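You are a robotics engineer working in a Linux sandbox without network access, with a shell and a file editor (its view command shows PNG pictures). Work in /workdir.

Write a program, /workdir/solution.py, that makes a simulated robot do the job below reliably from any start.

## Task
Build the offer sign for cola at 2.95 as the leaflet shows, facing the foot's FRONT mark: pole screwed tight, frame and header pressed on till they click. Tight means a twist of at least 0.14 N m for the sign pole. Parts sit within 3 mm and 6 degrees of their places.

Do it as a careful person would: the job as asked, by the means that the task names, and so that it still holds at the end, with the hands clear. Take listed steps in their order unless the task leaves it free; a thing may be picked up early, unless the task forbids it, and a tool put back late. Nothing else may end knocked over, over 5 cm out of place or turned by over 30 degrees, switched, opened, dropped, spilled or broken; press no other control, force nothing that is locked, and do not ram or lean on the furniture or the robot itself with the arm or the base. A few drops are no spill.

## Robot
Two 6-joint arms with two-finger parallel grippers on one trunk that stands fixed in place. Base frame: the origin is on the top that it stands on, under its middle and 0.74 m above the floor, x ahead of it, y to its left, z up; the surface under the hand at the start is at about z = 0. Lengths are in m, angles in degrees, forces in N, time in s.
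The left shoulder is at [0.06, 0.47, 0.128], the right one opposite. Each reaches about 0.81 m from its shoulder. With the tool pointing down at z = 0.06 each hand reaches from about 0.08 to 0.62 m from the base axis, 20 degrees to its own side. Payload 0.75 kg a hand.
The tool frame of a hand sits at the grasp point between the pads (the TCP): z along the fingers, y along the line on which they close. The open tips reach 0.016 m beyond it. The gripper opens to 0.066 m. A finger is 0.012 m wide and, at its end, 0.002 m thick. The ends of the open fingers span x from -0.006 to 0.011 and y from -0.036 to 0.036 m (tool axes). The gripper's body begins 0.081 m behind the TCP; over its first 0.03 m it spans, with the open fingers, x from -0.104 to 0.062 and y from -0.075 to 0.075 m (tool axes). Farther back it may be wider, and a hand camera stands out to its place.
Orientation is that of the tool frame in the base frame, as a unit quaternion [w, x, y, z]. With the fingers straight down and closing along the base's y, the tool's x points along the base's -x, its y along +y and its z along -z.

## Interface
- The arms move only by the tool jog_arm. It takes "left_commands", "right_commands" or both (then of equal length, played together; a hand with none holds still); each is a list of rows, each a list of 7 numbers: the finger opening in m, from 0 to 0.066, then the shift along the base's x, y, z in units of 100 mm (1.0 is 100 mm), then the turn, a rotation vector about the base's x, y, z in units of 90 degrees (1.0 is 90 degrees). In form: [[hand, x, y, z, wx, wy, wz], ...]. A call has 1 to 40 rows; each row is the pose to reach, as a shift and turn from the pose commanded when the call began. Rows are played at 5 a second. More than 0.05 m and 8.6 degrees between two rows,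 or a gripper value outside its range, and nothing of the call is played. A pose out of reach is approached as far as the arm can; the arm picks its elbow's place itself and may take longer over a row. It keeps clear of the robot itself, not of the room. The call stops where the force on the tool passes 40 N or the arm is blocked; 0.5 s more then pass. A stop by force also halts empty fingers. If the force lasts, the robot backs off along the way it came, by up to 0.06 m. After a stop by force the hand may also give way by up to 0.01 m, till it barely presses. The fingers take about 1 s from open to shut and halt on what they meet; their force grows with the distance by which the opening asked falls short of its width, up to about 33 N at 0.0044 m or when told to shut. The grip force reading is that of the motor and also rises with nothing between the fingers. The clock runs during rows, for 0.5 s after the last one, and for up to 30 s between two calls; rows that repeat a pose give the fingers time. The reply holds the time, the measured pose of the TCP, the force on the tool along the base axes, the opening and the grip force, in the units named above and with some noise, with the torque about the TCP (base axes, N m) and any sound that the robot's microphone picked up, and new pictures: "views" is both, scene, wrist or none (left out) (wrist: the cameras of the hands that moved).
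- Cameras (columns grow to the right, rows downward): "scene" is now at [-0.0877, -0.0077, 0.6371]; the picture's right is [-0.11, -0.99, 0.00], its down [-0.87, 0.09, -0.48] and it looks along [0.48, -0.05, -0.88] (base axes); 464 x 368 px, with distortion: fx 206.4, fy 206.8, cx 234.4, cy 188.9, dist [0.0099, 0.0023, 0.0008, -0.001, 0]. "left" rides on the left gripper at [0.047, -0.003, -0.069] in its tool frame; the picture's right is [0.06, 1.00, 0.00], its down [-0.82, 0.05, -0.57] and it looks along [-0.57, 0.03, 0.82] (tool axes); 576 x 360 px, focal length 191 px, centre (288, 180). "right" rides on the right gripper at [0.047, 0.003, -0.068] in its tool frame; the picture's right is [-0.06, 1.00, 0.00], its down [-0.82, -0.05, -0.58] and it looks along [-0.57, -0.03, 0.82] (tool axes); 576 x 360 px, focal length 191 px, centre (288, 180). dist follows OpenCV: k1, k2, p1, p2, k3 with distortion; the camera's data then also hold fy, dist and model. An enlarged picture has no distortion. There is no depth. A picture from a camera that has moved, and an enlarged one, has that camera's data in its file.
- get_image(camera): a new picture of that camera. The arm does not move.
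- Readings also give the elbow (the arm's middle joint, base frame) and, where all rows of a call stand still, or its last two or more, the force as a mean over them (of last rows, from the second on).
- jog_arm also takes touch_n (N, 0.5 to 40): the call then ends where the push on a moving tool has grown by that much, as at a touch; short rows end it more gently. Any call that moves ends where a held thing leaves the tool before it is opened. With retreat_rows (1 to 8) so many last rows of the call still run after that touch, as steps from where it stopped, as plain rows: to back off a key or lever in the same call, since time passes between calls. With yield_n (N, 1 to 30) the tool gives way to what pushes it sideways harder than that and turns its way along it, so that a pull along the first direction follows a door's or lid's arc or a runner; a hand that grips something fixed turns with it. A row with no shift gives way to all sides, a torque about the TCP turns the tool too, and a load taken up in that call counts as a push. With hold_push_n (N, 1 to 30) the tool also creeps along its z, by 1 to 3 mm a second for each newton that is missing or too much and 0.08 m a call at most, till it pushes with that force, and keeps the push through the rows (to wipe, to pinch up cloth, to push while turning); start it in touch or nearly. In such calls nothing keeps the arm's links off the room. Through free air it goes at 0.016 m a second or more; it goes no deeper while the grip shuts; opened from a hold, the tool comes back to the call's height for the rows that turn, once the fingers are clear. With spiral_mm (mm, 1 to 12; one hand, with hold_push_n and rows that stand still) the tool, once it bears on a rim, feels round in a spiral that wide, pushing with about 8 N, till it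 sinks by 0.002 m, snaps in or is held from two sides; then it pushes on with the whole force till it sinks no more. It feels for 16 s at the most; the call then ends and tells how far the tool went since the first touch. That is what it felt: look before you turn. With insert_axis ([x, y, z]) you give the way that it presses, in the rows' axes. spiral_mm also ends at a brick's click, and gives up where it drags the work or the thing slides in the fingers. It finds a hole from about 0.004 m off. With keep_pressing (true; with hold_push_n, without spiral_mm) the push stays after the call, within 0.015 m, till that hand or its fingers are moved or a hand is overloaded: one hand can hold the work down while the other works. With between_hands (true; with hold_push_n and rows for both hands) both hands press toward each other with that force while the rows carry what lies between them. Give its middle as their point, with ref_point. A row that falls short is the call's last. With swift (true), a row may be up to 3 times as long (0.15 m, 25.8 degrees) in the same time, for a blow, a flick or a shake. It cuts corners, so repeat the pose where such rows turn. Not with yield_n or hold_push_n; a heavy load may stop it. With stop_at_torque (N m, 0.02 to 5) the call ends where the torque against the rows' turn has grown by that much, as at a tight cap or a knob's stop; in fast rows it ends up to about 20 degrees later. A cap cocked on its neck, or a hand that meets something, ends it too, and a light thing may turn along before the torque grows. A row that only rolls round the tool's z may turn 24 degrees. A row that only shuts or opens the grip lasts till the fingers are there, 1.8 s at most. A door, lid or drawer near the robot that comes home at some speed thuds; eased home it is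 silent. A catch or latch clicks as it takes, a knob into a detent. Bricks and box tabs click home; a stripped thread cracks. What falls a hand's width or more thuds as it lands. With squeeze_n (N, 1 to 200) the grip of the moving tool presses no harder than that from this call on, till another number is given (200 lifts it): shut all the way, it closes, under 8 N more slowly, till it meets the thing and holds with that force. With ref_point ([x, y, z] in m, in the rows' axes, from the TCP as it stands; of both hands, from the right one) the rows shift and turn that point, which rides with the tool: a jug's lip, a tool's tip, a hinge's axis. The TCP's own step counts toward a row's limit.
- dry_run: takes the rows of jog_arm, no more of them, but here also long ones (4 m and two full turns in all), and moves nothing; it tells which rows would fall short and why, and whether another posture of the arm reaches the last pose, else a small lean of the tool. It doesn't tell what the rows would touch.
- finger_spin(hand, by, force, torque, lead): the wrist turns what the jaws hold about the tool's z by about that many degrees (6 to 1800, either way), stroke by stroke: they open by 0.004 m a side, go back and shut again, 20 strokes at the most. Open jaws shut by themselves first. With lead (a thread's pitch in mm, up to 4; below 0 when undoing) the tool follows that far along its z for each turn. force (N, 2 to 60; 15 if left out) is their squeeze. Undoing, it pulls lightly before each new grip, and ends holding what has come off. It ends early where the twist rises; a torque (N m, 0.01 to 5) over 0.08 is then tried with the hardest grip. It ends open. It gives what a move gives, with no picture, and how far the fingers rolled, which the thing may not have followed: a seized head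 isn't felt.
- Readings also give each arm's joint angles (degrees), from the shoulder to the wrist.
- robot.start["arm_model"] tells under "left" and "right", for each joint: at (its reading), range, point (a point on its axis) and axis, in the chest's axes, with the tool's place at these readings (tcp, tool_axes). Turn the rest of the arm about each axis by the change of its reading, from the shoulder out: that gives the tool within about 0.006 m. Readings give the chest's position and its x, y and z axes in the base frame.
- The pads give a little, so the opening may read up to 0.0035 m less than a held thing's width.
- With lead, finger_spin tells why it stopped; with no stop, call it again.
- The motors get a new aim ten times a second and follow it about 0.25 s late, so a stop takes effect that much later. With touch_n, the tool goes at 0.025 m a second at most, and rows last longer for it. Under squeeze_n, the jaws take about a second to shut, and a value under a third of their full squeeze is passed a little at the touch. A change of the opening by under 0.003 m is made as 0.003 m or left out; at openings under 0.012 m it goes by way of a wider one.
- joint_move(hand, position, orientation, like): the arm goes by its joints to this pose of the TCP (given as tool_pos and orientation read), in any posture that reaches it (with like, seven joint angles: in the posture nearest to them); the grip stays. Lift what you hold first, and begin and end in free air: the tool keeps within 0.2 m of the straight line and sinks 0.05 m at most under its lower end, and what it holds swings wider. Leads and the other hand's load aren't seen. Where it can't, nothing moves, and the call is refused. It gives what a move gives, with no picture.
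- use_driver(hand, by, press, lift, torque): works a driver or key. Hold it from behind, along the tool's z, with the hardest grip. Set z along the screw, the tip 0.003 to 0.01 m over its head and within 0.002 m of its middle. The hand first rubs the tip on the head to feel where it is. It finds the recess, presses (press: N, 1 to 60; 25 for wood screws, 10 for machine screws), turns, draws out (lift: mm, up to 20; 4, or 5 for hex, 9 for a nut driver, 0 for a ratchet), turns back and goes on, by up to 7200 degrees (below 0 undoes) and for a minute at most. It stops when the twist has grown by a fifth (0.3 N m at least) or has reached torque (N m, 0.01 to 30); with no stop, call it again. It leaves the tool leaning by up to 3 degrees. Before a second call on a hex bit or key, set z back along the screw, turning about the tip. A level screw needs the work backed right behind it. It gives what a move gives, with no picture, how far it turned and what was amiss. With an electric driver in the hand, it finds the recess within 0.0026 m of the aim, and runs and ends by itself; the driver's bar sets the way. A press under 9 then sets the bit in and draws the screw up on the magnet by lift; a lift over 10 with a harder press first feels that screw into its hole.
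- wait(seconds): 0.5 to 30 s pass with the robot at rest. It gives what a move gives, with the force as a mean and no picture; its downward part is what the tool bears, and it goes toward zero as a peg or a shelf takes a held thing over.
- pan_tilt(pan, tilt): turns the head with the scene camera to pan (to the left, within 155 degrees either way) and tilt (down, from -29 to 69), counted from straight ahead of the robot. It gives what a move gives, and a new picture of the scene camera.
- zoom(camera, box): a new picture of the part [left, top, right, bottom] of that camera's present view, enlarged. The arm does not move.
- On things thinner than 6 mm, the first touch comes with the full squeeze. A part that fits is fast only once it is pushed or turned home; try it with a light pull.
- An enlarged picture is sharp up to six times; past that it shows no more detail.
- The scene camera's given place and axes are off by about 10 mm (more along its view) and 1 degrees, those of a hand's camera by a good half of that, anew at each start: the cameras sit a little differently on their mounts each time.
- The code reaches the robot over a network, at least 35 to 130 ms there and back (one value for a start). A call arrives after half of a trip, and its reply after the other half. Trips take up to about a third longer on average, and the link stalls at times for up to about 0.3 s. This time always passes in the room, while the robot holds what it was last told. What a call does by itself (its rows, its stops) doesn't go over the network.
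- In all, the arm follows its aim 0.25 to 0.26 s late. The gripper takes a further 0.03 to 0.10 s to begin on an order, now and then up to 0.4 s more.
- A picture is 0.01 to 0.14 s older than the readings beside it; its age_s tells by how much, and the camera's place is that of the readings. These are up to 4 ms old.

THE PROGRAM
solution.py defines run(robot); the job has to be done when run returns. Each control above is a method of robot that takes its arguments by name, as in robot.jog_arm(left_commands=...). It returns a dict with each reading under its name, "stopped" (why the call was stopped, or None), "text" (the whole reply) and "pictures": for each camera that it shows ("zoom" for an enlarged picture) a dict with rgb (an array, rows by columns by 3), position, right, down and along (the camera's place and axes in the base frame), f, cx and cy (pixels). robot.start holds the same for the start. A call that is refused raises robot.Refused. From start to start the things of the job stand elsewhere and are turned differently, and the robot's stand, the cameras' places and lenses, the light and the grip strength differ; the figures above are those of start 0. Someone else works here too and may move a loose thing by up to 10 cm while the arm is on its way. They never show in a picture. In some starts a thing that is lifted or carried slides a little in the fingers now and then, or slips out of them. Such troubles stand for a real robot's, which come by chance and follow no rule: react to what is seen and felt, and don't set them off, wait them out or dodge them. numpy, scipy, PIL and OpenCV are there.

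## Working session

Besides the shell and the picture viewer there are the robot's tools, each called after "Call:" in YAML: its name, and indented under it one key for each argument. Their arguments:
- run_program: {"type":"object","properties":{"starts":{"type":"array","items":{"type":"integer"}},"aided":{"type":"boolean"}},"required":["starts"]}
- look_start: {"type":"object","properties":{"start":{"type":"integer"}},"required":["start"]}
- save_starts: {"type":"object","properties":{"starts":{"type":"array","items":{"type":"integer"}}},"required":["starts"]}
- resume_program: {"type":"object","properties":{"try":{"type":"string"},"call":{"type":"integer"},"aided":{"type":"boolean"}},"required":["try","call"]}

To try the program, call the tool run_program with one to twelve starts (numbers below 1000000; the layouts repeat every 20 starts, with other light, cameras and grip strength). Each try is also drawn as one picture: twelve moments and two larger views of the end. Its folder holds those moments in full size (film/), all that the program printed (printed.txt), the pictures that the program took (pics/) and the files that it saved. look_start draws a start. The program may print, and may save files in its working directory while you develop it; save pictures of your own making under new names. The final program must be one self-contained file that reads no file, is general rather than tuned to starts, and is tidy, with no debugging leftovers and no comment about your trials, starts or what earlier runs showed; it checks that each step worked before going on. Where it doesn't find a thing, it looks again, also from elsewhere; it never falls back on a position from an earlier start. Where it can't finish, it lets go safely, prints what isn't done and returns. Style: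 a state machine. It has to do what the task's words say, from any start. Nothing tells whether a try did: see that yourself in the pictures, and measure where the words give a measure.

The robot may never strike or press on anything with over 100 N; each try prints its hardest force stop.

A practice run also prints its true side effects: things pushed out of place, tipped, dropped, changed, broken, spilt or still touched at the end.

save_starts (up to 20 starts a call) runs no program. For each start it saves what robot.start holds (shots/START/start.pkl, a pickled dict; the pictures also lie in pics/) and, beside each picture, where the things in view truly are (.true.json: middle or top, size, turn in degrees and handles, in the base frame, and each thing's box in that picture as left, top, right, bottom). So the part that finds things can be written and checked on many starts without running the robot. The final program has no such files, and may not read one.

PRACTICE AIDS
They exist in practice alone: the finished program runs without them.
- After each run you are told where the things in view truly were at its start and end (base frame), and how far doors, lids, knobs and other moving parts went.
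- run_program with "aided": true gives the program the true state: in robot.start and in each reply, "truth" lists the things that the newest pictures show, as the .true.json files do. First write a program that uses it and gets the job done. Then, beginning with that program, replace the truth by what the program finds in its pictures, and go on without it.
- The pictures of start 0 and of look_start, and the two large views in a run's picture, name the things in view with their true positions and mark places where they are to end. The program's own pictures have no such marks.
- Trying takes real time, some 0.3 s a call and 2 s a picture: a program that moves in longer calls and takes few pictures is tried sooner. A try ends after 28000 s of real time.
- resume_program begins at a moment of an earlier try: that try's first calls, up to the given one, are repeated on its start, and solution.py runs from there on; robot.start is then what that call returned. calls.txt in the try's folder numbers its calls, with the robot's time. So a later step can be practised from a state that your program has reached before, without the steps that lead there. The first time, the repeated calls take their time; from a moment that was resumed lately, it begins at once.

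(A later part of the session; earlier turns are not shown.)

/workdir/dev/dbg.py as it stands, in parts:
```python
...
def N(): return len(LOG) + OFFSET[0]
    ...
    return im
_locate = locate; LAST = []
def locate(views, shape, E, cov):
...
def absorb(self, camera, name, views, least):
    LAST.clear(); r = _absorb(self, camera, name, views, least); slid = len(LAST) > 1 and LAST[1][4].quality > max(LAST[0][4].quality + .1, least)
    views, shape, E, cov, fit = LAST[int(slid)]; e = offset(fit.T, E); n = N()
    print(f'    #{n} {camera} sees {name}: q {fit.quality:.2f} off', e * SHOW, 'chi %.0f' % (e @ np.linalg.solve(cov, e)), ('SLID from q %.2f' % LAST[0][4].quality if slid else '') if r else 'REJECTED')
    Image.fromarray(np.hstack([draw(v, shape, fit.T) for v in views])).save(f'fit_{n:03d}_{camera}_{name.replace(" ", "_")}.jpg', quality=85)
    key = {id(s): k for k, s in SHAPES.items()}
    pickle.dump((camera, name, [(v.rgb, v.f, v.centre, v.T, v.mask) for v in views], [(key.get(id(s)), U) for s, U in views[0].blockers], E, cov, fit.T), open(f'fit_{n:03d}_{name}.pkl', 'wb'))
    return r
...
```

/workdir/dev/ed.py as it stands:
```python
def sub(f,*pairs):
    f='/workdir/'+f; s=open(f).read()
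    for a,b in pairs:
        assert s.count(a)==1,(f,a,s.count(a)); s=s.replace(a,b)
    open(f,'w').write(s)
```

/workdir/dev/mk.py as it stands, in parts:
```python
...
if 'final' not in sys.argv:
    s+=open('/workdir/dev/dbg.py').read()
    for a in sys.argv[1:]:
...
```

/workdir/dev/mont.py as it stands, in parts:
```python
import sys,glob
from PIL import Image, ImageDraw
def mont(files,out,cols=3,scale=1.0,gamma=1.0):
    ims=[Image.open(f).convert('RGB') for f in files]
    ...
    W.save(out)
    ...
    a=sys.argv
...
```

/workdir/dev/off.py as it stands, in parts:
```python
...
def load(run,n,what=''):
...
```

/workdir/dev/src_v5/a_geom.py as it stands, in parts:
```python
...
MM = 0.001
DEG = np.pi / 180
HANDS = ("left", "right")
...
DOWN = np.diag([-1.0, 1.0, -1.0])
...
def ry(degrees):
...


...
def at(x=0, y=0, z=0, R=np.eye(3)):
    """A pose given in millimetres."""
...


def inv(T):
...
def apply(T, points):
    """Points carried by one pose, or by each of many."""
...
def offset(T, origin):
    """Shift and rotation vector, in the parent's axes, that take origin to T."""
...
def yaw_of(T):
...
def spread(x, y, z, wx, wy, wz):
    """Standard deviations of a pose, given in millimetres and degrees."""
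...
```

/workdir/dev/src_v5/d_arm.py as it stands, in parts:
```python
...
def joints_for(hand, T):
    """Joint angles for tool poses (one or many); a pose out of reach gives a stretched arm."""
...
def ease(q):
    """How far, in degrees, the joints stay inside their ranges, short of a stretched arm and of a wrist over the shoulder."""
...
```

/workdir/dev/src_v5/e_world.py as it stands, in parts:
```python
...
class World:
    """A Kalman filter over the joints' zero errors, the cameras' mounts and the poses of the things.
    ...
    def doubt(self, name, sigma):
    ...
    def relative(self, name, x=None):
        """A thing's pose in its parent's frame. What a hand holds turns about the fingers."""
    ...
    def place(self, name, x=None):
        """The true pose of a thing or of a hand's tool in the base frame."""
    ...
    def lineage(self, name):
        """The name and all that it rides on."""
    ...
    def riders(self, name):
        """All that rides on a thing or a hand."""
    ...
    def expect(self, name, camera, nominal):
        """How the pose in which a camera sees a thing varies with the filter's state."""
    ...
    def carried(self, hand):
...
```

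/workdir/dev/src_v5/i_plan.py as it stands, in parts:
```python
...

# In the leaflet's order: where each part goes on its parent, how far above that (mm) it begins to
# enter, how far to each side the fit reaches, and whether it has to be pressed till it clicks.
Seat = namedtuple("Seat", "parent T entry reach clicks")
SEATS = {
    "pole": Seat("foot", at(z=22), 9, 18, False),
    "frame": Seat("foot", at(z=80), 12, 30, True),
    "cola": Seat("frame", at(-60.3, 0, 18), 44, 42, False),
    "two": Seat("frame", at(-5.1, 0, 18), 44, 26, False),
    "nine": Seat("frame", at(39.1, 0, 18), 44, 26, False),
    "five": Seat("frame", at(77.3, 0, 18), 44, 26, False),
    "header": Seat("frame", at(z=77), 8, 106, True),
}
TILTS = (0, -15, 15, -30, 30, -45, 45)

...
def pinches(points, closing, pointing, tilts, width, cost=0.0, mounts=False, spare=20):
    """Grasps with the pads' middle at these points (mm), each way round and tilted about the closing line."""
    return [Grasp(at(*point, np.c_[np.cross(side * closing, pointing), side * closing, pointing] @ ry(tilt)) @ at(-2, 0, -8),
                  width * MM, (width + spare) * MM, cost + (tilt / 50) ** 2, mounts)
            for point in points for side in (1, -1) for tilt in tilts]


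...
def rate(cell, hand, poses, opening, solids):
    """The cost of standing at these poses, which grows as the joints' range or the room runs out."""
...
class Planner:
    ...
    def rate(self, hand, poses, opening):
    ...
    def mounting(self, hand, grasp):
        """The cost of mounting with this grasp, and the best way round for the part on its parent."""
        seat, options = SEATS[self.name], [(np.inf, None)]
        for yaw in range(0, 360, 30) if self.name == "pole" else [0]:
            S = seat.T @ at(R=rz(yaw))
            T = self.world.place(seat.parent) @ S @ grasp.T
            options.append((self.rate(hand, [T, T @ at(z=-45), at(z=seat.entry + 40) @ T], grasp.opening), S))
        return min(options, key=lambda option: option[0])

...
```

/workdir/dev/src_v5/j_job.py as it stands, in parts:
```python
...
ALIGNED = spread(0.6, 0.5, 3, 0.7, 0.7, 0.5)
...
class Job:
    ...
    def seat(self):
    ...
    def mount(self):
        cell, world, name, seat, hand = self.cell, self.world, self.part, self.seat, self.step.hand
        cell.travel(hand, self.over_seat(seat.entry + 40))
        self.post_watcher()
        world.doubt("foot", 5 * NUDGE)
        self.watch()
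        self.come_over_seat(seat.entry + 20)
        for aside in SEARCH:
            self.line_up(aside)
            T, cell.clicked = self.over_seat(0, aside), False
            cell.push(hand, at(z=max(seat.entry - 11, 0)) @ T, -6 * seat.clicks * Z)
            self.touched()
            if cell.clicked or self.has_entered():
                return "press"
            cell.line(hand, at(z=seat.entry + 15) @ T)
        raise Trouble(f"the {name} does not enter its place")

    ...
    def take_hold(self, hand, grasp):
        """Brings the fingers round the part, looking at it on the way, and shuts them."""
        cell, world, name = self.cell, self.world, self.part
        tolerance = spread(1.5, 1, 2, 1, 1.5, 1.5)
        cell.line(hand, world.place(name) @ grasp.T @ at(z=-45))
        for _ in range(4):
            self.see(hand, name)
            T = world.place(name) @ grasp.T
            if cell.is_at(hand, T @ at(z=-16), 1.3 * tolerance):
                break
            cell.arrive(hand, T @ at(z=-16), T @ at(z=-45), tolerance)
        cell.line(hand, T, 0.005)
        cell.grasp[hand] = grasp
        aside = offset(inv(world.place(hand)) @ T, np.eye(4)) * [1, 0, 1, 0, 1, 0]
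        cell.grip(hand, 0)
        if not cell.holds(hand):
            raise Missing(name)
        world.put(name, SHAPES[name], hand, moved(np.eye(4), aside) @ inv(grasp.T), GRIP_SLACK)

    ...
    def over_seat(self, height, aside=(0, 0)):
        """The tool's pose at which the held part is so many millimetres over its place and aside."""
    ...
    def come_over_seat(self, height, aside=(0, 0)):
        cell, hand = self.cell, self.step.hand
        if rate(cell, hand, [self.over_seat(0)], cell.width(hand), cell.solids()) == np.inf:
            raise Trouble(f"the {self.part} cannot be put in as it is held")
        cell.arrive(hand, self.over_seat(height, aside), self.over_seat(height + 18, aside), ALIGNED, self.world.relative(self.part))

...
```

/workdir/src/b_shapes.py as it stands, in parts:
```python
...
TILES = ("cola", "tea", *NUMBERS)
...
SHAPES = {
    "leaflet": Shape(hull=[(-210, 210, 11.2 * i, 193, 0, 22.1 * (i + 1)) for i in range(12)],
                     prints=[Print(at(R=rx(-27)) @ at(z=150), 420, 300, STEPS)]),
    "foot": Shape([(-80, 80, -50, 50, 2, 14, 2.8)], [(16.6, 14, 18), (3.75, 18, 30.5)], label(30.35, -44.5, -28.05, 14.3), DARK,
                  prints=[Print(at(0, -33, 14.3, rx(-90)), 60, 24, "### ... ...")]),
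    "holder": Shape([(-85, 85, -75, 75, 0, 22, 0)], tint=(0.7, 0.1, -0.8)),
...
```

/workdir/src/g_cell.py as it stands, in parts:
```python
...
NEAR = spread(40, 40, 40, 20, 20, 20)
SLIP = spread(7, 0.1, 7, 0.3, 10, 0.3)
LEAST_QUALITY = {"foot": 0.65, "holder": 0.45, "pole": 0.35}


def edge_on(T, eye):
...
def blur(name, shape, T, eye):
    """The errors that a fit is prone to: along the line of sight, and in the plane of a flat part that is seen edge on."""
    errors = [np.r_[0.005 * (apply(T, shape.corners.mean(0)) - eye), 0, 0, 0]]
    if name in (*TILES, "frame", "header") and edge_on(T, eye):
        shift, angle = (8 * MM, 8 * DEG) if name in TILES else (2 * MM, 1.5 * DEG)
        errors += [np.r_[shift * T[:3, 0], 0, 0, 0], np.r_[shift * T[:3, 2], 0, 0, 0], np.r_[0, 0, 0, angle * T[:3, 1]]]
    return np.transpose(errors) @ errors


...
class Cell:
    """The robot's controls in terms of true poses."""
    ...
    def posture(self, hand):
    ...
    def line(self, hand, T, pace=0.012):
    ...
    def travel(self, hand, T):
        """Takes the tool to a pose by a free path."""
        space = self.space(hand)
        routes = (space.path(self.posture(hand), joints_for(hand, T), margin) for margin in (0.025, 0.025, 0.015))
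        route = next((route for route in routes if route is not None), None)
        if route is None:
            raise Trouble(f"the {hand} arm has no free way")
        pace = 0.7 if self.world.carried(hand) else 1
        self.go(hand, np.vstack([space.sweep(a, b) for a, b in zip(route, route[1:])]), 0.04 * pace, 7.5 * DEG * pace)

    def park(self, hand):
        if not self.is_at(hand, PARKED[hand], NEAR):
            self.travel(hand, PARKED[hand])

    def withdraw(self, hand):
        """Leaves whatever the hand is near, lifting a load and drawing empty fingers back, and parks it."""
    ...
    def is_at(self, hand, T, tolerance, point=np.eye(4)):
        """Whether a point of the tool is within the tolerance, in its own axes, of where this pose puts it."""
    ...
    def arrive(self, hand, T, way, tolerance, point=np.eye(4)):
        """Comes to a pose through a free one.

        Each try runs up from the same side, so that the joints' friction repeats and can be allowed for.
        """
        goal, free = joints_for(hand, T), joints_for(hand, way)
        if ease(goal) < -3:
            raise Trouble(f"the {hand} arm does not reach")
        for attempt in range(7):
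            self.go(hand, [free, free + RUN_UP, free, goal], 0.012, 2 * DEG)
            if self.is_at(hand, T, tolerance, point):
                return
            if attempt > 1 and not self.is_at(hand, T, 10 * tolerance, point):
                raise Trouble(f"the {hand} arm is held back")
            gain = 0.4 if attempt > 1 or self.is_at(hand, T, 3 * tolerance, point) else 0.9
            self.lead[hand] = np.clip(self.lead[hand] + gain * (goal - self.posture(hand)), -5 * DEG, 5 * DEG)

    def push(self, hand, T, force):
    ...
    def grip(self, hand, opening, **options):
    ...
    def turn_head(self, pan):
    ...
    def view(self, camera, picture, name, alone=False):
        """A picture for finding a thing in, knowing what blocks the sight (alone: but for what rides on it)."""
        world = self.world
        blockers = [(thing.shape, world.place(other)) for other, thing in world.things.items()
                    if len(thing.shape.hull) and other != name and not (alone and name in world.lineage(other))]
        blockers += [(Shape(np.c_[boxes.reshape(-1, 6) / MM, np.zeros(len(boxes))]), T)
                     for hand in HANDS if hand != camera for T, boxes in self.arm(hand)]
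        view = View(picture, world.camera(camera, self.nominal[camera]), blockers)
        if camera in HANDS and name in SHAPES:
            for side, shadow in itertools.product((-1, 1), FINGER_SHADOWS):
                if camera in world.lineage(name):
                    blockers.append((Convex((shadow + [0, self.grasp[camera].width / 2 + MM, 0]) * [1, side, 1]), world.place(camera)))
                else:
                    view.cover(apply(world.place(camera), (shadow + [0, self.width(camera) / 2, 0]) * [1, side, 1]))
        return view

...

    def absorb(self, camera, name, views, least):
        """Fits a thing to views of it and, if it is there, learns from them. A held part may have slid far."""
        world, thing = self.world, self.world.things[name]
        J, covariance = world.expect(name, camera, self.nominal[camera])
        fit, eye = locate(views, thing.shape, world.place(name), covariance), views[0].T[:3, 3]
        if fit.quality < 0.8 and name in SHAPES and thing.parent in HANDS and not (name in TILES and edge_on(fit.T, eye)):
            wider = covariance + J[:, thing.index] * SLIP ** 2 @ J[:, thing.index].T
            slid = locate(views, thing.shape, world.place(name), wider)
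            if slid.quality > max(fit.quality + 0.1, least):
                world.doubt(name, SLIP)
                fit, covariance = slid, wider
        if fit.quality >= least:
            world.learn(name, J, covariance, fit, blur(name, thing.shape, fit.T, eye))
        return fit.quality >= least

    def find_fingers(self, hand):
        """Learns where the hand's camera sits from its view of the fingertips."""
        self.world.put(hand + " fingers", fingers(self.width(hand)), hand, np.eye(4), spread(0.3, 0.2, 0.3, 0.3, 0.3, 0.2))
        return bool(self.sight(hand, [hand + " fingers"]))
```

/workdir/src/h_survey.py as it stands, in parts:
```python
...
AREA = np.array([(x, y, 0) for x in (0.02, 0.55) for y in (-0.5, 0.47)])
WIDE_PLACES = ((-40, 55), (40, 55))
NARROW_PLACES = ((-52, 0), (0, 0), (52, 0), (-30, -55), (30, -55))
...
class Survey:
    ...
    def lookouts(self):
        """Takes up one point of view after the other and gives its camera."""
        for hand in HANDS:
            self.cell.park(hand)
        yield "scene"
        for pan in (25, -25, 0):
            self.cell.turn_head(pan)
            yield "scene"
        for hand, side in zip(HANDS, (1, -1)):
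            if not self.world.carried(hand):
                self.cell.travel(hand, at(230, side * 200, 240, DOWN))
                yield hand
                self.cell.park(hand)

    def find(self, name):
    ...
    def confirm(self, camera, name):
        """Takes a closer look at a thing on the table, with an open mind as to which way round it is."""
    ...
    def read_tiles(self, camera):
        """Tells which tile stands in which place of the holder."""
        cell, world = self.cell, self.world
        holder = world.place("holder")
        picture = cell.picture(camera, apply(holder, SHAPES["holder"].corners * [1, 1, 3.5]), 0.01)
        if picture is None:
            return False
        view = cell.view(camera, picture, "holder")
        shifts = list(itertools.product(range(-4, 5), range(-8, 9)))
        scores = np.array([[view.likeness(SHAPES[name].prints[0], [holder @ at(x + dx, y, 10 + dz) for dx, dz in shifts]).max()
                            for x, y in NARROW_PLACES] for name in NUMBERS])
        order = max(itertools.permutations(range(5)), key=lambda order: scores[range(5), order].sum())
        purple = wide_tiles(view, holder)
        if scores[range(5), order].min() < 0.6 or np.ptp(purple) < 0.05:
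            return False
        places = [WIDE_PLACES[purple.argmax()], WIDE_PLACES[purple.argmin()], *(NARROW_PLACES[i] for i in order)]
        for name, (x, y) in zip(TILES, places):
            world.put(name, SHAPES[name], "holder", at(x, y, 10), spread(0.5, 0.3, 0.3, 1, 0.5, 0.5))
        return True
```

View /workdir/pics/m1.png

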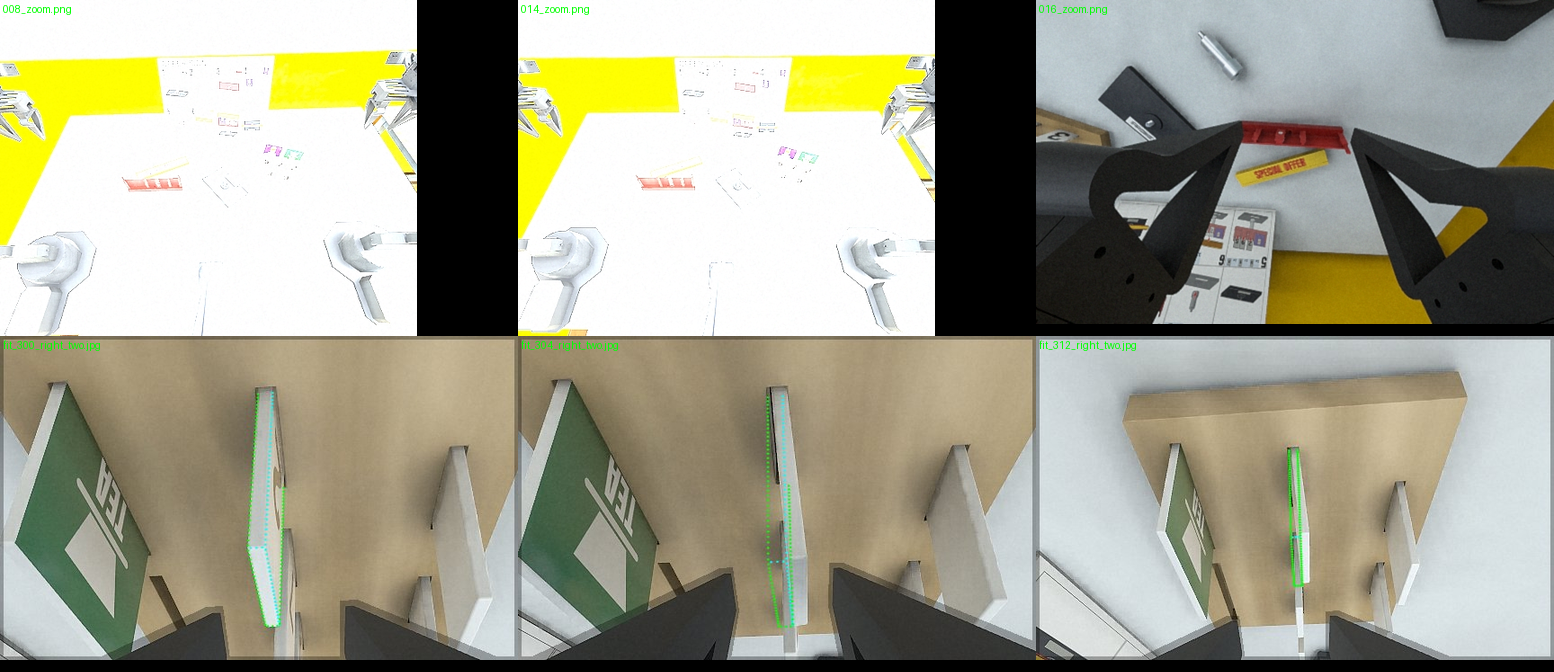

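View /workdir/pics/m.png

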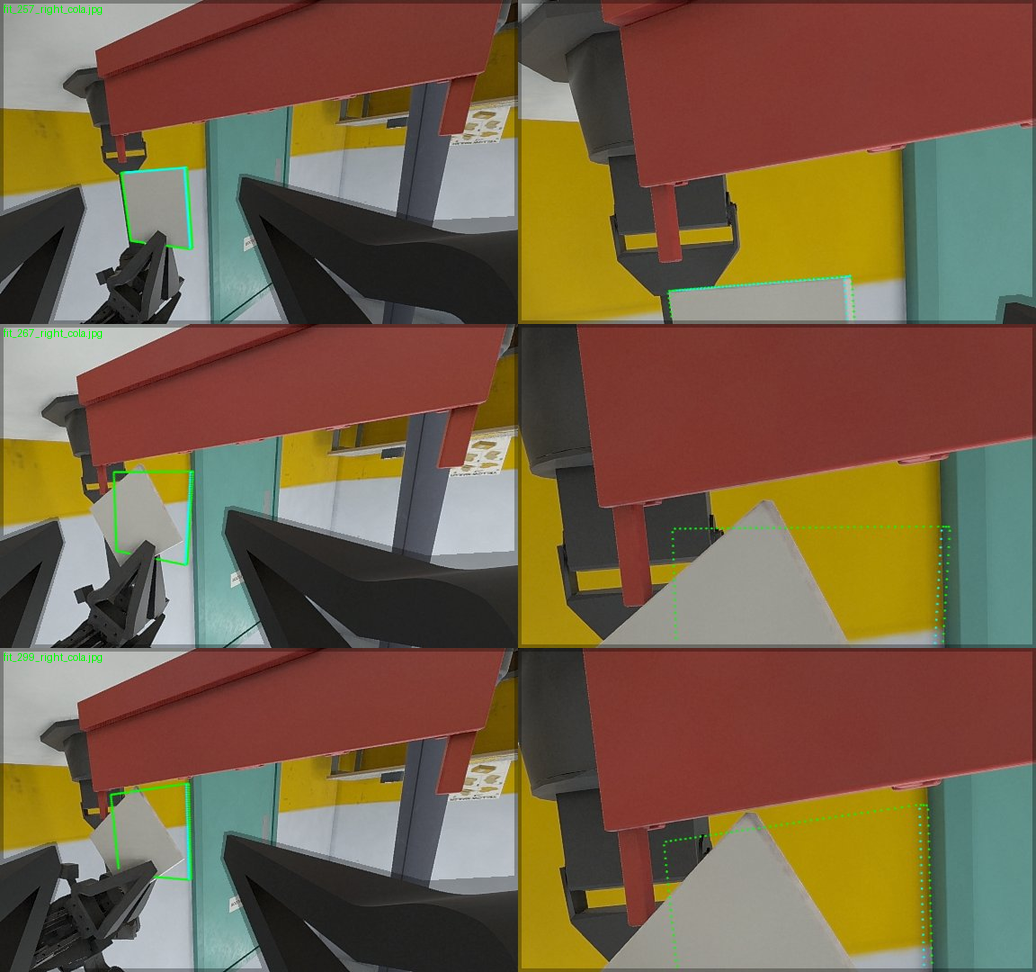

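Call:
save_starts:
  starts: [47,60,61,62,63,64,65,66,67,68,69,70,71,72,73,74,75,76,77,78]

```text
shots/47: start.pkl, pics/000_scene.true.json, pics/000_right.true.json, pics/000_left.true.json
shots/60: start.pkl, pics/000_scene.true.json, pics/000_right.true.json, pics/000_left.true.json
shots/61: start.pkl, pics/000_scene.true.json, pics/000_right.true.json, pics/000_left.true.json
shots/62: start.pkl, pics/000_scene.true.json, pics/000_right.true.json, pics/000_left.true.json
shots/63: start.pkl, pics/000_scene.true.json, pics/000_right.true.json, pics/000_left.true.json
shots/64: start.pkl, pics/000_scene.true.json, pics/000_right.true.json, pics/000_left.true.json
shots/65: start.pkl, pics/000_scene.true.json, pics/000_right.true.json, pics/000_left.true.json
shots/66: start.pkl, pics/000_scene.true.json, pics/000_right.true.json, pics/000_left.true.json
shots/67: start.pkl, pics/000_scene.true.json, pics/000_right.true.json, pics/000_left.true.json
shots/68: start.pkl, pics/000_scene.true.json, pics/000_right.true.json, pics/000_left.true.json
shots/69: start.pkl, pics/000_scene.true.json, pics/000_right.true.json, pics/000_left.true.json
shots/70: start.pkl, pics/000_scene.true.json, pics/000_right.true.json, pics/000_left.true.json
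shots/71: start.pkl, pics/000_scene.true.json, pics/000_right.true.json, pics/000_left.true.json
shots/72: start.pkl, pics/000_scene.true.json, pics/000_right.true.json, pics/000_left.true.json
shots/73: start.pkl, pics/000_scene.true.json, pics/000_right.true.json, pics/000_left.true.json
shots/74: start.pkl, pics/000_scene.true.json, pics/000_right.true.json, pics/000_left.true.json
shots/75: start.pkl, pics/000_scene.true.json, pics/000_right.true.json, pics/000_left.true.json
shots/76: start.pkl, pics/000_scene.true.json, pics/000_right.true.json, pics/000_left.true.json
shots/77: start.pkl, pics/000_scene.true.json, pics/000_right.true.json, pics/000_left.true.json
shots/78: start.pkl, pics/000_scene.true.json, pics/000_right.true.json, pics/000_left.true.json
```

```bash
cd /workdir && python3 - <<'EOF'
import glob,pickle,numpy as np
from PIL import Image
for d in sorted(glob.glob('shots/*'),key=lambda d:int(d[6:])):
    st=pickle.load(open(d+'/start.pkl','rb'))
    print(d[6:],*[f"{k[0]}:{np.median(p['rgb']):.0f}/{(p['rgb'].min(2)>250).mean():.2f}" for k,p in st['pictures'].items()],end=' | ')
EOF
python3 dev/mont.py 2 1.0 1.0 shots/47/pics/000_scene.png runs/029_start47/film/$(ls runs/029_start47/film | head -1) shots/47/pics/000_left.png shots/47/pics/000_right.png
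```

```text
0 s:139/0.00 r:144/0.00 l:103/0.00 | 1 s:119/0.00 r:115/0.00 l:111/0.00 | 2 s:142/0.00 r:137/0.00 l:162/0.00 | 3 s:150/0.00 r:177/0.00 l:141/0.00 | 4 s:135/0.00 r:138/0.00 l:137/0.00 | 5 s:133/0.00 r:136/0.00 l:135/0.00 | 6 s:112/0.00 r:149/0.00 l:111/0.00 | 7 s:174/0.00 r:149/0.00 l:150/0.00 | 8 s:126/0.00 r:128/0.00 l:119/0.00 | 9 s:163/0.00 r:161/0.00 l:143/0.00 | 10 s:123/0.00 r:150/0.00 l:92/0.00 | 11 s:157/0.00 r:153/0.00 l:166/0.00 | 12 s:114/0.00 r:157/0.00 l:123/0.00 | 13 s:107/0.00 r:124/0.00 l:111/0.00 | 14 s:120/0.00 r:127/0.00 l:107/0.00 | 15 s:118/0.00 r:125/0.00 l:101/0.00 | 16 s:143/0.00 r:132/0.00 l:159/0.00 | 17 s:118/0.00 r:125/0.00 l:91/0.00 | 18 s:118/0.00 r:156/0.00 l:129/0.00 | 19 s:114/0.00 r:142/0.00 l:113/0.00 | 47 s:254/0.66 r:150/0.00 l:138/0.00 | 60 s:128/0.00 r:123/0.00 l:120/0.00 | 61 s:138/0.00 r:178/0.00 l:176/0.00 | 62 s:124/0.00 r:135/0.00 l:123/0.00 | 63 s:126/0.00 r:134/0.00 l:105/0.00 | 64 s:145/0.00 r:155/0.00 l:163/0.00 | 65 s:122/0.00 r:127/0.00 l:113/0.00 | 66 s:107/0.00 r:115/0.00 l:123/0.00 | 67 s:123/0.00 r:129/0.00 l:91/0.00 | 68 s:146/0.00 r:155/0.00 l:116/0.00 | 69 s:138/0.00 r:157/0.00 l:145/0.00 | 70 s:127/0.00 r:120/0.00 l:143/0.00 | 71 s:116/0.00 r:119/0.00 l:107/0.00 | 72 s:140/0.00 r:146/0.00 l:135/0.00 | 73 s:147/0.00 r:155/0.00 l:133/0.00 | 74 s:115/0.00 r:106/0.00 l:114/0.00 | 75 s:115/0.00 r:122/0.00 l:142/0.00 | 76 s:119/0.00 r:121/0.00 l:130/0.00 | 77 s:151/0.00 r:165/0.00 l:124/0.00 | 78 s:110/0.00 r:136/0.00 l:133/0.00 | 
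```

View /workdir/pics/m.png

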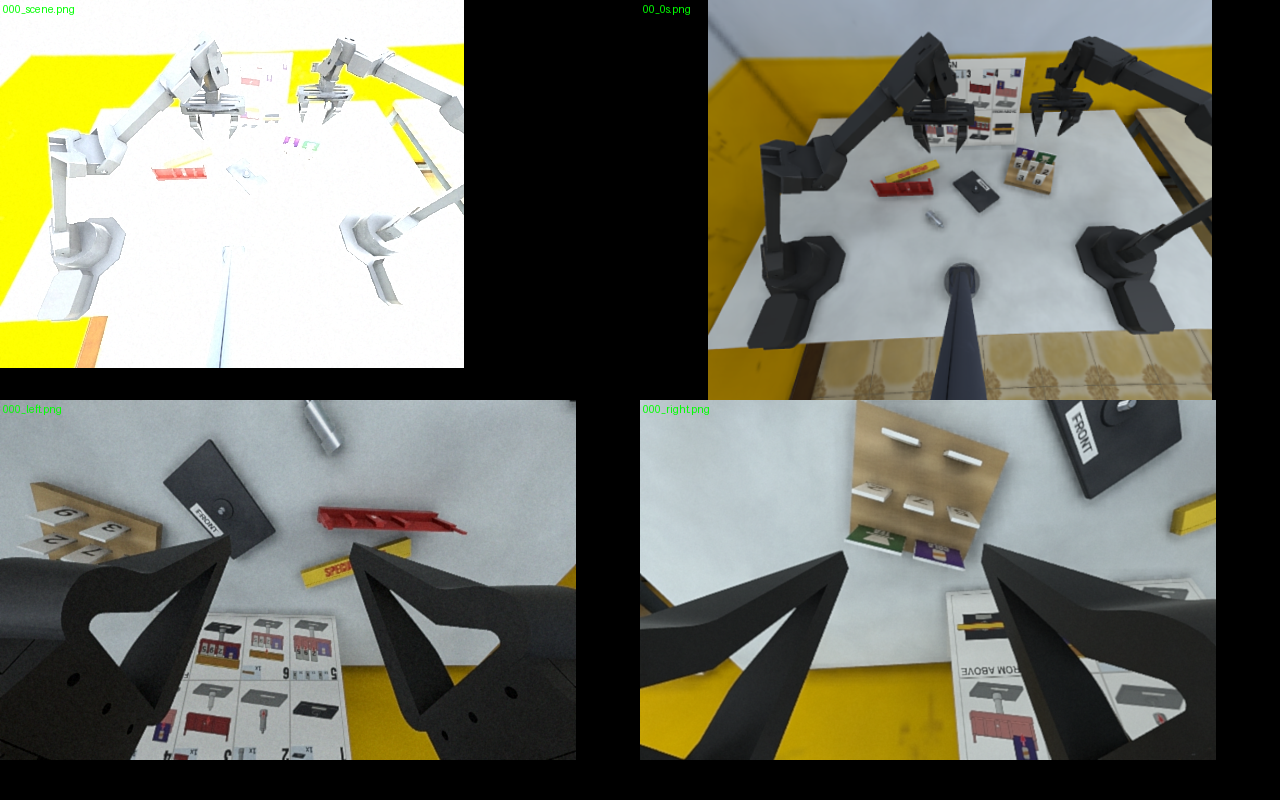

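```bash
cd /workdir && export OMP_NUM_THREADS=1 OPENBLAS_NUM_THREADS=1 && cat > /tmp/e.py <<'EOF'
exec(open('/workdir/dev/ed.py').read())
s=open('/workdir/src/g_cell.py').read()
a=s.index('    def absorb(');b=s.index('    def find_fingers(')
s=s[:a]+'''    def shifts(self, name, eye):
        """Where a part may have got to unnoticed: a pose on its parent, the spread round it, and the quality that proves it."""
        thing = self.world.things[name]
        if thing.parent == "holder":
            return [(thing.reference, LEAN, 0.6)]
        if name not in SHAPES or thing.parent not in HANDS or (name in TILES and edge_on(self.world.place(name), eye)):
            return []
        twists = () if edge_on(self.world.place(name), eye) else (-20, 20, -40, 40, -60, 60)
        return [(thing.reference, SLIP, 0)] + [(PAD @ at(R=ry(twist)) @ inv(PAD) @ thing.reference, SLIP, 0.7) for twist in twists]

    def absorb(self, camera, name, views, least):
        """Fits a thing to views of it and, if it is there, learns from them."""
        world, thing, eye = self.world, self.world.things[name], views[0].T[:3, 3]

        def attempt(reference, slack):
            thing.reference = reference
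            J, covariance = world.expect(name, camera, self.nominal[camera])
            covariance += J[:, thing.index] * slack ** 2 @ J[:, thing.index].T
            return locate(views, thing.shape, world.place(name), covariance), J, covariance, reference, slack

        best = attempt(thing.reference, 0)
        for reference, slack, proof in self.shifts(name, eye):
            if best[0].quality < 0.8:
                other = attempt(reference, slack)
                best = other if other[0].quality > max(best[0].quality + 0.1, least, proof) else best
        fit, J, covariance, thing.reference, slack = best
        if fit.quality >= least:
            world.doubt(name, slack)
            world.learn(name, J, covariance, fit, blur(name, thing.shape, fit.T, eye))
        return fit.quality >= least

'''+s[b:]
open('/workdir/src/g_cell.py','w').write(s)
sub('src/g_cell.py',
("SLIP = spread(7, 0.1, 7, 0.3, 10, 0.3)\n","SLIP = spread(7, 0.1, 7, 0.3, 10, 0.3)\nLEAN = spread(1, 1, 1, 4, 2, 1)\nPAD = at(2, 0, 8)\n"),
("(8 * MM, 8 * DEG) if name in TILES","(12 * MM, 20 * DEG) if name in TILES"),
('''0.04 * pace, 7.5 * DEG * pace)
''','''0.04 * pace, 7.5 * DEG * pace)
        self.correct(hand, T, 0.8)

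    def correct(self, hand, T, gain):
        """Learns the joints' sag from how the tool, in free air, has missed the pose that it went to."""
        self.lead[hand] = np.clip(self.lead[hand] + gain * (joints_for(hand, T) - self.posture(hand)), -5 * DEG, 5 * DEG)
'''),
('''            gain = 0.4 if attempt > 1 or self.is_at(hand, T, 3 * tolerance, point) else 0.9
            self.lead[hand] = np.clip(self.lead[hand] + gain * (goal - self.posture(hand)), -5 * DEG, 5 * DEG)
''','''            self.correct(hand, T, 0.4 if attempt > 1 or self.is_at(hand, T, 3 * tolerance, point) else 0.9)
'''),
("                if camera in world.lineage(name):\n","                if name in world.riders(camera):\n"))
sub('src/i_plan.py',
('''# In the leaflet's order: where each part goes on its parent, how far above that (mm) it begins to
# enter, how far to each side the fit reaches, and whether it has to be pressed till it clicks.
Seat = namedtuple("Seat", "parent T entry reach clicks")
SEATS = {
    "pole": Seat("foot", at(z=22), 9, 18, False),
    "frame": Seat("foot", at(z=80), 12, 30, True),
    "cola": Seat("frame", at(-60.3, 0, 18), 44, 42, False),
    "two": Seat("frame", at(-5.1, 0, 18), 44, 26, False),
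    "nine": Seat("frame", at(39.1, 0, 18), 44, 26, False),
    "five": Seat("frame", at(77.3, 0, 18), 44, 26, False),
    "header": Seat("frame", at(z=77), 8, 106, True),
}''','''# In the leaflet's order: where each part goes on its parent, how far above that (mm) it begins to
# enter, how far to each side the fit reaches, how far along the parent it keeps aside on its way
# down past posts and neighbours, and whether it has to be pressed till it clicks.
Seat = namedtuple("Seat", "parent T entry reach berth clicks")
SEATS = {
    "pole": Seat("foot", at(z=22), 9, 18, 0, False),
    "frame": Seat("foot", at(z=80), 12, 30, 0, True),
    "cola": Seat("frame", at(-60.3, 0, 18), 44, 42, 7, False),
    "two": Seat("frame", at(-5.1, 0, 18), 44, 26, 3, False),
    "nine": Seat("frame", at(39.1, 0, 18), 44, 26, 0, False),
    "five": Seat("frame", at(77.3, 0, 18), 44, 26, -3.5, False),
    "header": Seat("frame", at(z=77), 8, 106, 0, True),
}'''),
("@ ry(tilt)) @ at(-2, 0, -8),","@ ry(tilt)) @ inv(PAD),"),
('''            options.append((self.rate(hand, [T, T @ at(z=-45), at(z=seat.entry + 40) @ T], grasp.opening), S))
''','''            costs = self.rate(hand, [T, T @ at(z=-45), at(z=seat.entry + 45) @ T], grasp.opening), self.rate(hand, [T], grasp.width - MM)
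            options.append((max(costs), S))
'''))
sub('src/j_job.py',
("cell.travel(hand, self.over_seat(seat.entry + 40))","cell.travel(hand, self.over_seat(seat.entry + 45))"),
("        self.come_over_seat(seat.entry + 20)\n","        self.come_over_seat(seat.entry + 32, (seat.berth, 0))\n"),
("cell.arrive(hand, self.over_seat(height, aside), self.over_seat(height + 18, aside), ALIGNED, self.world.relative(self.part))",
 "way = self.over_seat(height + 23, (self.seat.berth, 0))\n        cell.arrive(hand, self.over_seat(height, aside), way, ALIGNED, self.world.relative(self.part))"),
("        cell.line(hand, world.place(name) @ grasp.T @ at(z=-45))\n","        cell.line(hand, world.place(name) @ grasp.T @ at(z=-45))\n        cell.correct(hand, world.place(name) @ grasp.T @ at(z=-45), 0.5)\n"))
sub('src/h_survey.py',
('''        yield "scene"
        for pan in (25, -25, 0):
            self.cell.turn_head(pan)
            yield "scene"
        for hand, side in zip(HANDS, (1, -1)):
            if not self.world.carried(hand):
                self.cell.travel(hand, at(230, side * 200, 240, DOWN))
                yield hand
                self.cell.park(hand)
''','''        if 25 < np.median(self.cell.lens["scene"]["rgb"]) < 235:
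            yield "scene"
            for pan in (25, -25, 0):
                self.cell.turn_head(pan)
                yield "scene"
        for hand, side in zip(HANDS, (1, -1)):
            if not self.world.carried(hand):
                self.cell.grip(hand, 0.066)
                for x, y, z, tilt in HAND_LOOKOUTS:
                    self.cell.travel(hand, at(x, side * y, z, ry(-tilt) @ DOWN))
                    yield hand
                self.cell.park(hand)
'''),
("WIDE_PLACES =","HAND_LOOKOUTS = ((230, 180, 270, 20), (200, 180, 240, 0), (300, 180, 260, 60), (280, 300, 270, 20))\nWIDE_PLACES ="))
s=open('/workdir/dev/dbg.py').read()
a=s.index('_locate = locate');b=s.index('    print(f\'    #{n} {camera} sees')
s=s[:a]+'''_locate = locate; LAST = []; USED = []
def locate(views, shape, E, cov):
    fit = _locate(views, shape, E, cov); LAST.append([views, shape, E, cov, fit]); del LAST[:-10]; return fit
_learn = World.learn
def learn(self, name, J, cov, fit, b): USED.append(fit); return _learn(self, name, J, cov, fit, b)
World.learn = learn
_absorb = Cell.absorb
def absorb(self, camera, name, views, least):
    LAST.clear(); USED.clear(); r = _absorb(self, camera, name, views, least); slid = [l[4] for l in LAST].index(USED[0]) if USED else 0
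    views, shape, E, cov, fit = LAST[slid]; e = offset(fit.T, E); n = N()
'''+s[b:]
s=s.replace("('SLID from q %.2f' % LAST[0][4].quality if slid else '')","('SLID%d from q %.2f' % (slid, LAST[0][4].quality) if slid else '')")
open('/workdir/dev/dbg.py','w').write(s)
EOF
python3 /tmp/e.py; cat > /tmp/t.py <<'EOF'
exec(open('/workdir/dev/lib.py').read())
for x,y,z,t in HAND_LOOKOUTS:
    q=joints_for('left',at(x,y,z,ry(-t)@DOWN)); print((q/DEG).round(),ease(q))
EOF
python3 /tmp/t.py; python3 dev/mk.py pick:pole
```

```text
[-71. -10.  95.  19.  88. -70.] 35.131905894238635
[-64.  -7.  96.   0.  91. -64.] 31.690043728310552
[-77. -10. 114.  63.  72. -96.] 43.467050755130536
[-48. -25. 108.  15.  83. -48.] 30.132758378460146
```

Call:
run_program:
  starts: [47]

```text
start 47: the program ran to its end; ended at 275 s after 198 calls; force stops 0; side effects: none; picture: runs/031_start47/film.png
truly, at the start (base frame, m): sign foot middle [0.322, -0.061, 0.016], turned 36.0 degrees; cola tile middle [0.459, -0.259, 0.043], turned -110.0 degrees; number two tile middle [0.375, -0.326, 0.043], turned -110.0 degrees; number nine tile middle [0.331, -0.286, 0.043], turned -110.0 degrees; number five tile middle [0.412, -0.228, 0.043], turned -110.0 degrees; sign pole middle [0.203, 0.084, 0.013], turned -136.0 degrees; price frame middle [0.325, 0.2, 0.042], turned -90.0 degrees; sign header middle [0.418, 0.182, 0.008], turned -67.0 degrees; number seven tile middle [0.393, -0.277, 0.043], turned -110.0 degrees; number three tile middle [0.352, -0.23, 0.043], turned -110.0 degrees; tea tile middle [0.431, -0.334, 0.043], turned -110.0 degrees; tile holder middle [0.393, -0.277, 0.011], turned -110.0 degrees; leaflet middle [0.654, -0.041, 0.133], turned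 -91.0 degrees
truly, at the end (base frame, m): sign foot middle [0.322, -0.061, 0.016], turned 36.0 degrees; cola tile middle [0.459, -0.259, 0.043], turned -110.0 degrees; number two tile middle [0.375, -0.326, 0.043], turned -110.0 degrees; number nine tile middle [0.331, -0.286, 0.043], turned -110.0 degrees; number five tile middle [0.412, -0.228, 0.043], turned -110.0 degrees; sign pole middle [0.203, 0.084, 0.013], turned -136.0 degrees; price frame middle [0.325, 0.2, 0.042], turned -90.0 degrees; sign header middle [0.418, 0.182, 0.008], turned -67.0 degrees; tea tile middle [0.431, -0.334, 0.043], turned -110.0 degrees; number seven tile middle [0.393, -0.277, 0.043], turned -110.0 degrees; tile holder middle [0.393, -0.277, 0.011], turned -110.0 degrees; number three tile middle [0.352, -0.23, 0.043], turned -110.0 degrees
    #2 left sees left fingers: q 0.92 off [  1.5   2.3 -11.6  -0.2   0.1  -0.4] chi 6 
    #4 right sees right fingers: q 0.94 off [-0.  -6.7  2.  -0.   0.2 -0.5] chi 2 
== survey pole #4 t=2.4 cpu=0 
    #28 left sees foot: q 1.16 off [-0.   0.   8.6 -0.8 -1.7 -0. ] chi 1 
    examined foot by left: best 1.16 next 0.69 at [326.4 -75.1   8.6] z [-0.  0.  1.]
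    #34 left sees holder: q 0.53 off [ 1.6 -1.4  1.5 -0.4  0.   0.4] chi 0 
    examined holder by left: best 0.93 next 0.59 at [ 389.8 -287.2    3.2] z [0. 0. 1.]
    #39 left sees frame: q 1.10 off [-0.  -0.  -0.6  0.2 -0.7  0. ] chi 1 
    examined frame by left: best 1.10 next 0.65 at [321.  196.7  -0.6] z [-0. -0.  1.]
    #44 left sees header: q 1.24 off [ 0.1  0.1 -2.  -0.5  0.5  0. ] chi 1 
    examined header by left: best 1.24 next 0.77 at [427.4 186.2   6. ] z [-0.9 -0.4  0. ]
Setback in survey: no camera shows the tiles.
== recover pole #64 t=97.3 cpu=16 
== survey pole #64 t=97.3 cpu=16 
Setback in survey: no camera shows the tiles.
== recover pole #83 t=122.6 cpu=17 
== survey pole #83 t=122.6 cpu=17 
Setback in survey: no camera shows the tiles.
== recover pole #103 t=148.0 cpu=18 
== survey pole #103 t=148.0 cpu=18 
Setback in survey: no camera shows the tiles.
== recover pole #122 t=173.4 cpu=19 
== survey pole #122 t=173.4 cpu=19 
Setback in survey: no camera shows the tiles.
== recover pole #141 t=198.7 cpu=21 
== survey pole #141 t=198.7 cpu=21 
Setback in survey: no camera shows the tiles.
== recover pole #160 t=223.8 cpu=22 
== survey pole #160 t=223.8 cpu=22 
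Setback in survey: no camera shows the tiles.
== recover pole #179 t=249.0 cpu=23 
== survey pole #179 t=249.0 cpu=23 
Setback in survey: no camera shows the tiles.
== give_up pole #198 t=274.5 cpu=25 
== finish pole #198 t=274.5 cpu=25 
Not done: pole, frame, cola, two, nine, five, header.
```

```bash
cd /workdir && R=runs/031_start47; sed -n 1,64p $R/calls.txt | awk '{printf "%s:%s ",$1,$4}'; python3 dev/mont.py 3 0.75 1.0 $(ls $R/pics/0[0-6]*zoom.png | awk -F/ '{n=substr($4,1,3)+0; if((n>8&&n<25)||(n>45&&n<66)) print}' | head -15)
```

```text
1:wait 2:zoom 3:wait 4:zoom 5:jog_arm 6:jog_arm 7:jog_arm 8:jog_arm 9:zoom 10:jog_arm 11:zoom 12:jog_arm 13:zoom 14:jog_arm 15:zoom 16:jog_arm 17:jog_arm 18:jog_arm 19:zoom 20:jog_arm 21:zoom 22:jog_arm 23:zoom 24:jog_arm 25:jog_arm 26:jog_arm 27:zoom 28:zoom 29:jog_arm 30:jog_arm 31:jog_arm 32:zoom 33:zoom 34:zoom 35:jog_arm 36:jog_arm 37:jog_arm 38:zoom 39:zoom 40:jog_arm 41:jog_arm 42:jog_arm 43:zoom 44:zoom 45:jog_arm 46:jog_arm 47:jog_arm 48:zoom 49:jog_arm 50:zoom 51:jog_arm 52:jog_arm 53:zoom 54:jog_arm 55:jog_arm 56:jog_arm 57:zoom 58:jog_arm 59:zoom 60:jog_arm 61:zoom 62:jog_arm 63:zoom 64:jog_arm 
```

View /workdir/pics/m.png

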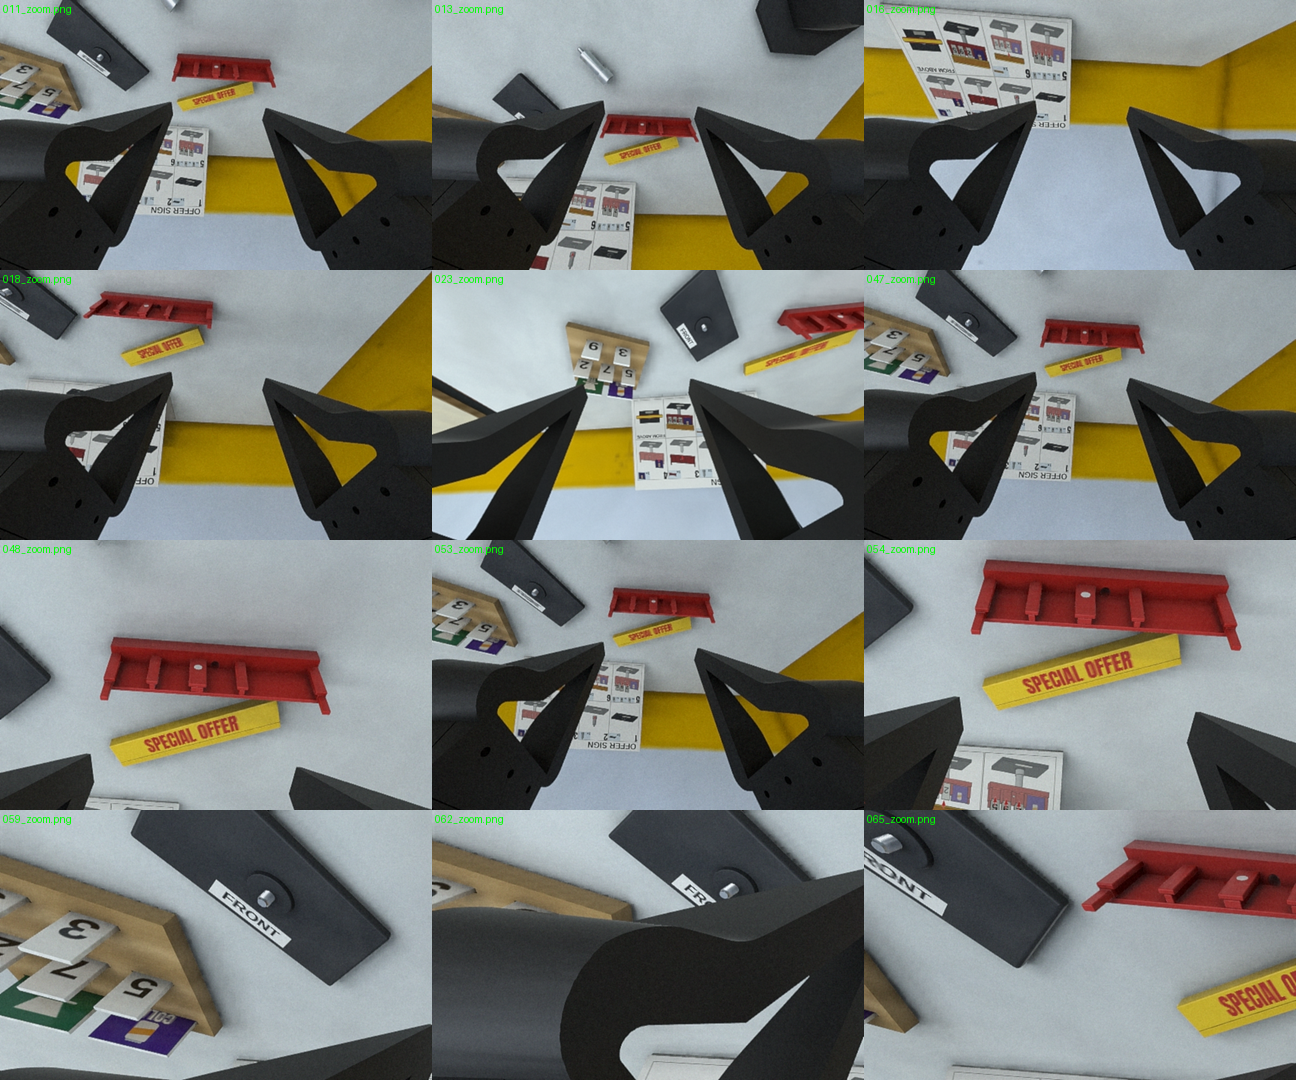

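```bash
cd /workdir && export OMP_NUM_THREADS=1 OPENBLAS_NUM_THREADS=1 && cat > /tmp/e.py <<'EOF'
exec(open('/workdir/dev/ed.py').read())
sub('src/h_survey.py',
('''        holder = world.place("holder")
        picture = cell.picture(camera, apply(holder, SHAPES["holder"].corners * [1, 1, 3.5]), 0.01)
        if picture is None:
            return False
        view = cell.view(camera, picture, "holder")
''','''        if not self.confirm(camera, "holder"):
            return False
        holder = world.place("holder")
        view = cell.view(camera, cell.picture(camera, apply(holder, SHAPES["holder"].corners * [1, 1, 3.5]), 0.01), "holder")
'''))
EOF
python3 /tmp/e.py; cat > /tmp/t.py <<'EOF'
exec(open('/workdir/dev/off.py').read())
j=load('031_start47',64); T=j.world.place('leaflet'); print(apply(T,[0,.0965,0]),yaw_of(T))
EOF
python3 /tmp/t.py; python3 dev/mk.py
```

```text
[ 0.665 -0.018  0.   ] -86.67135302294359
```

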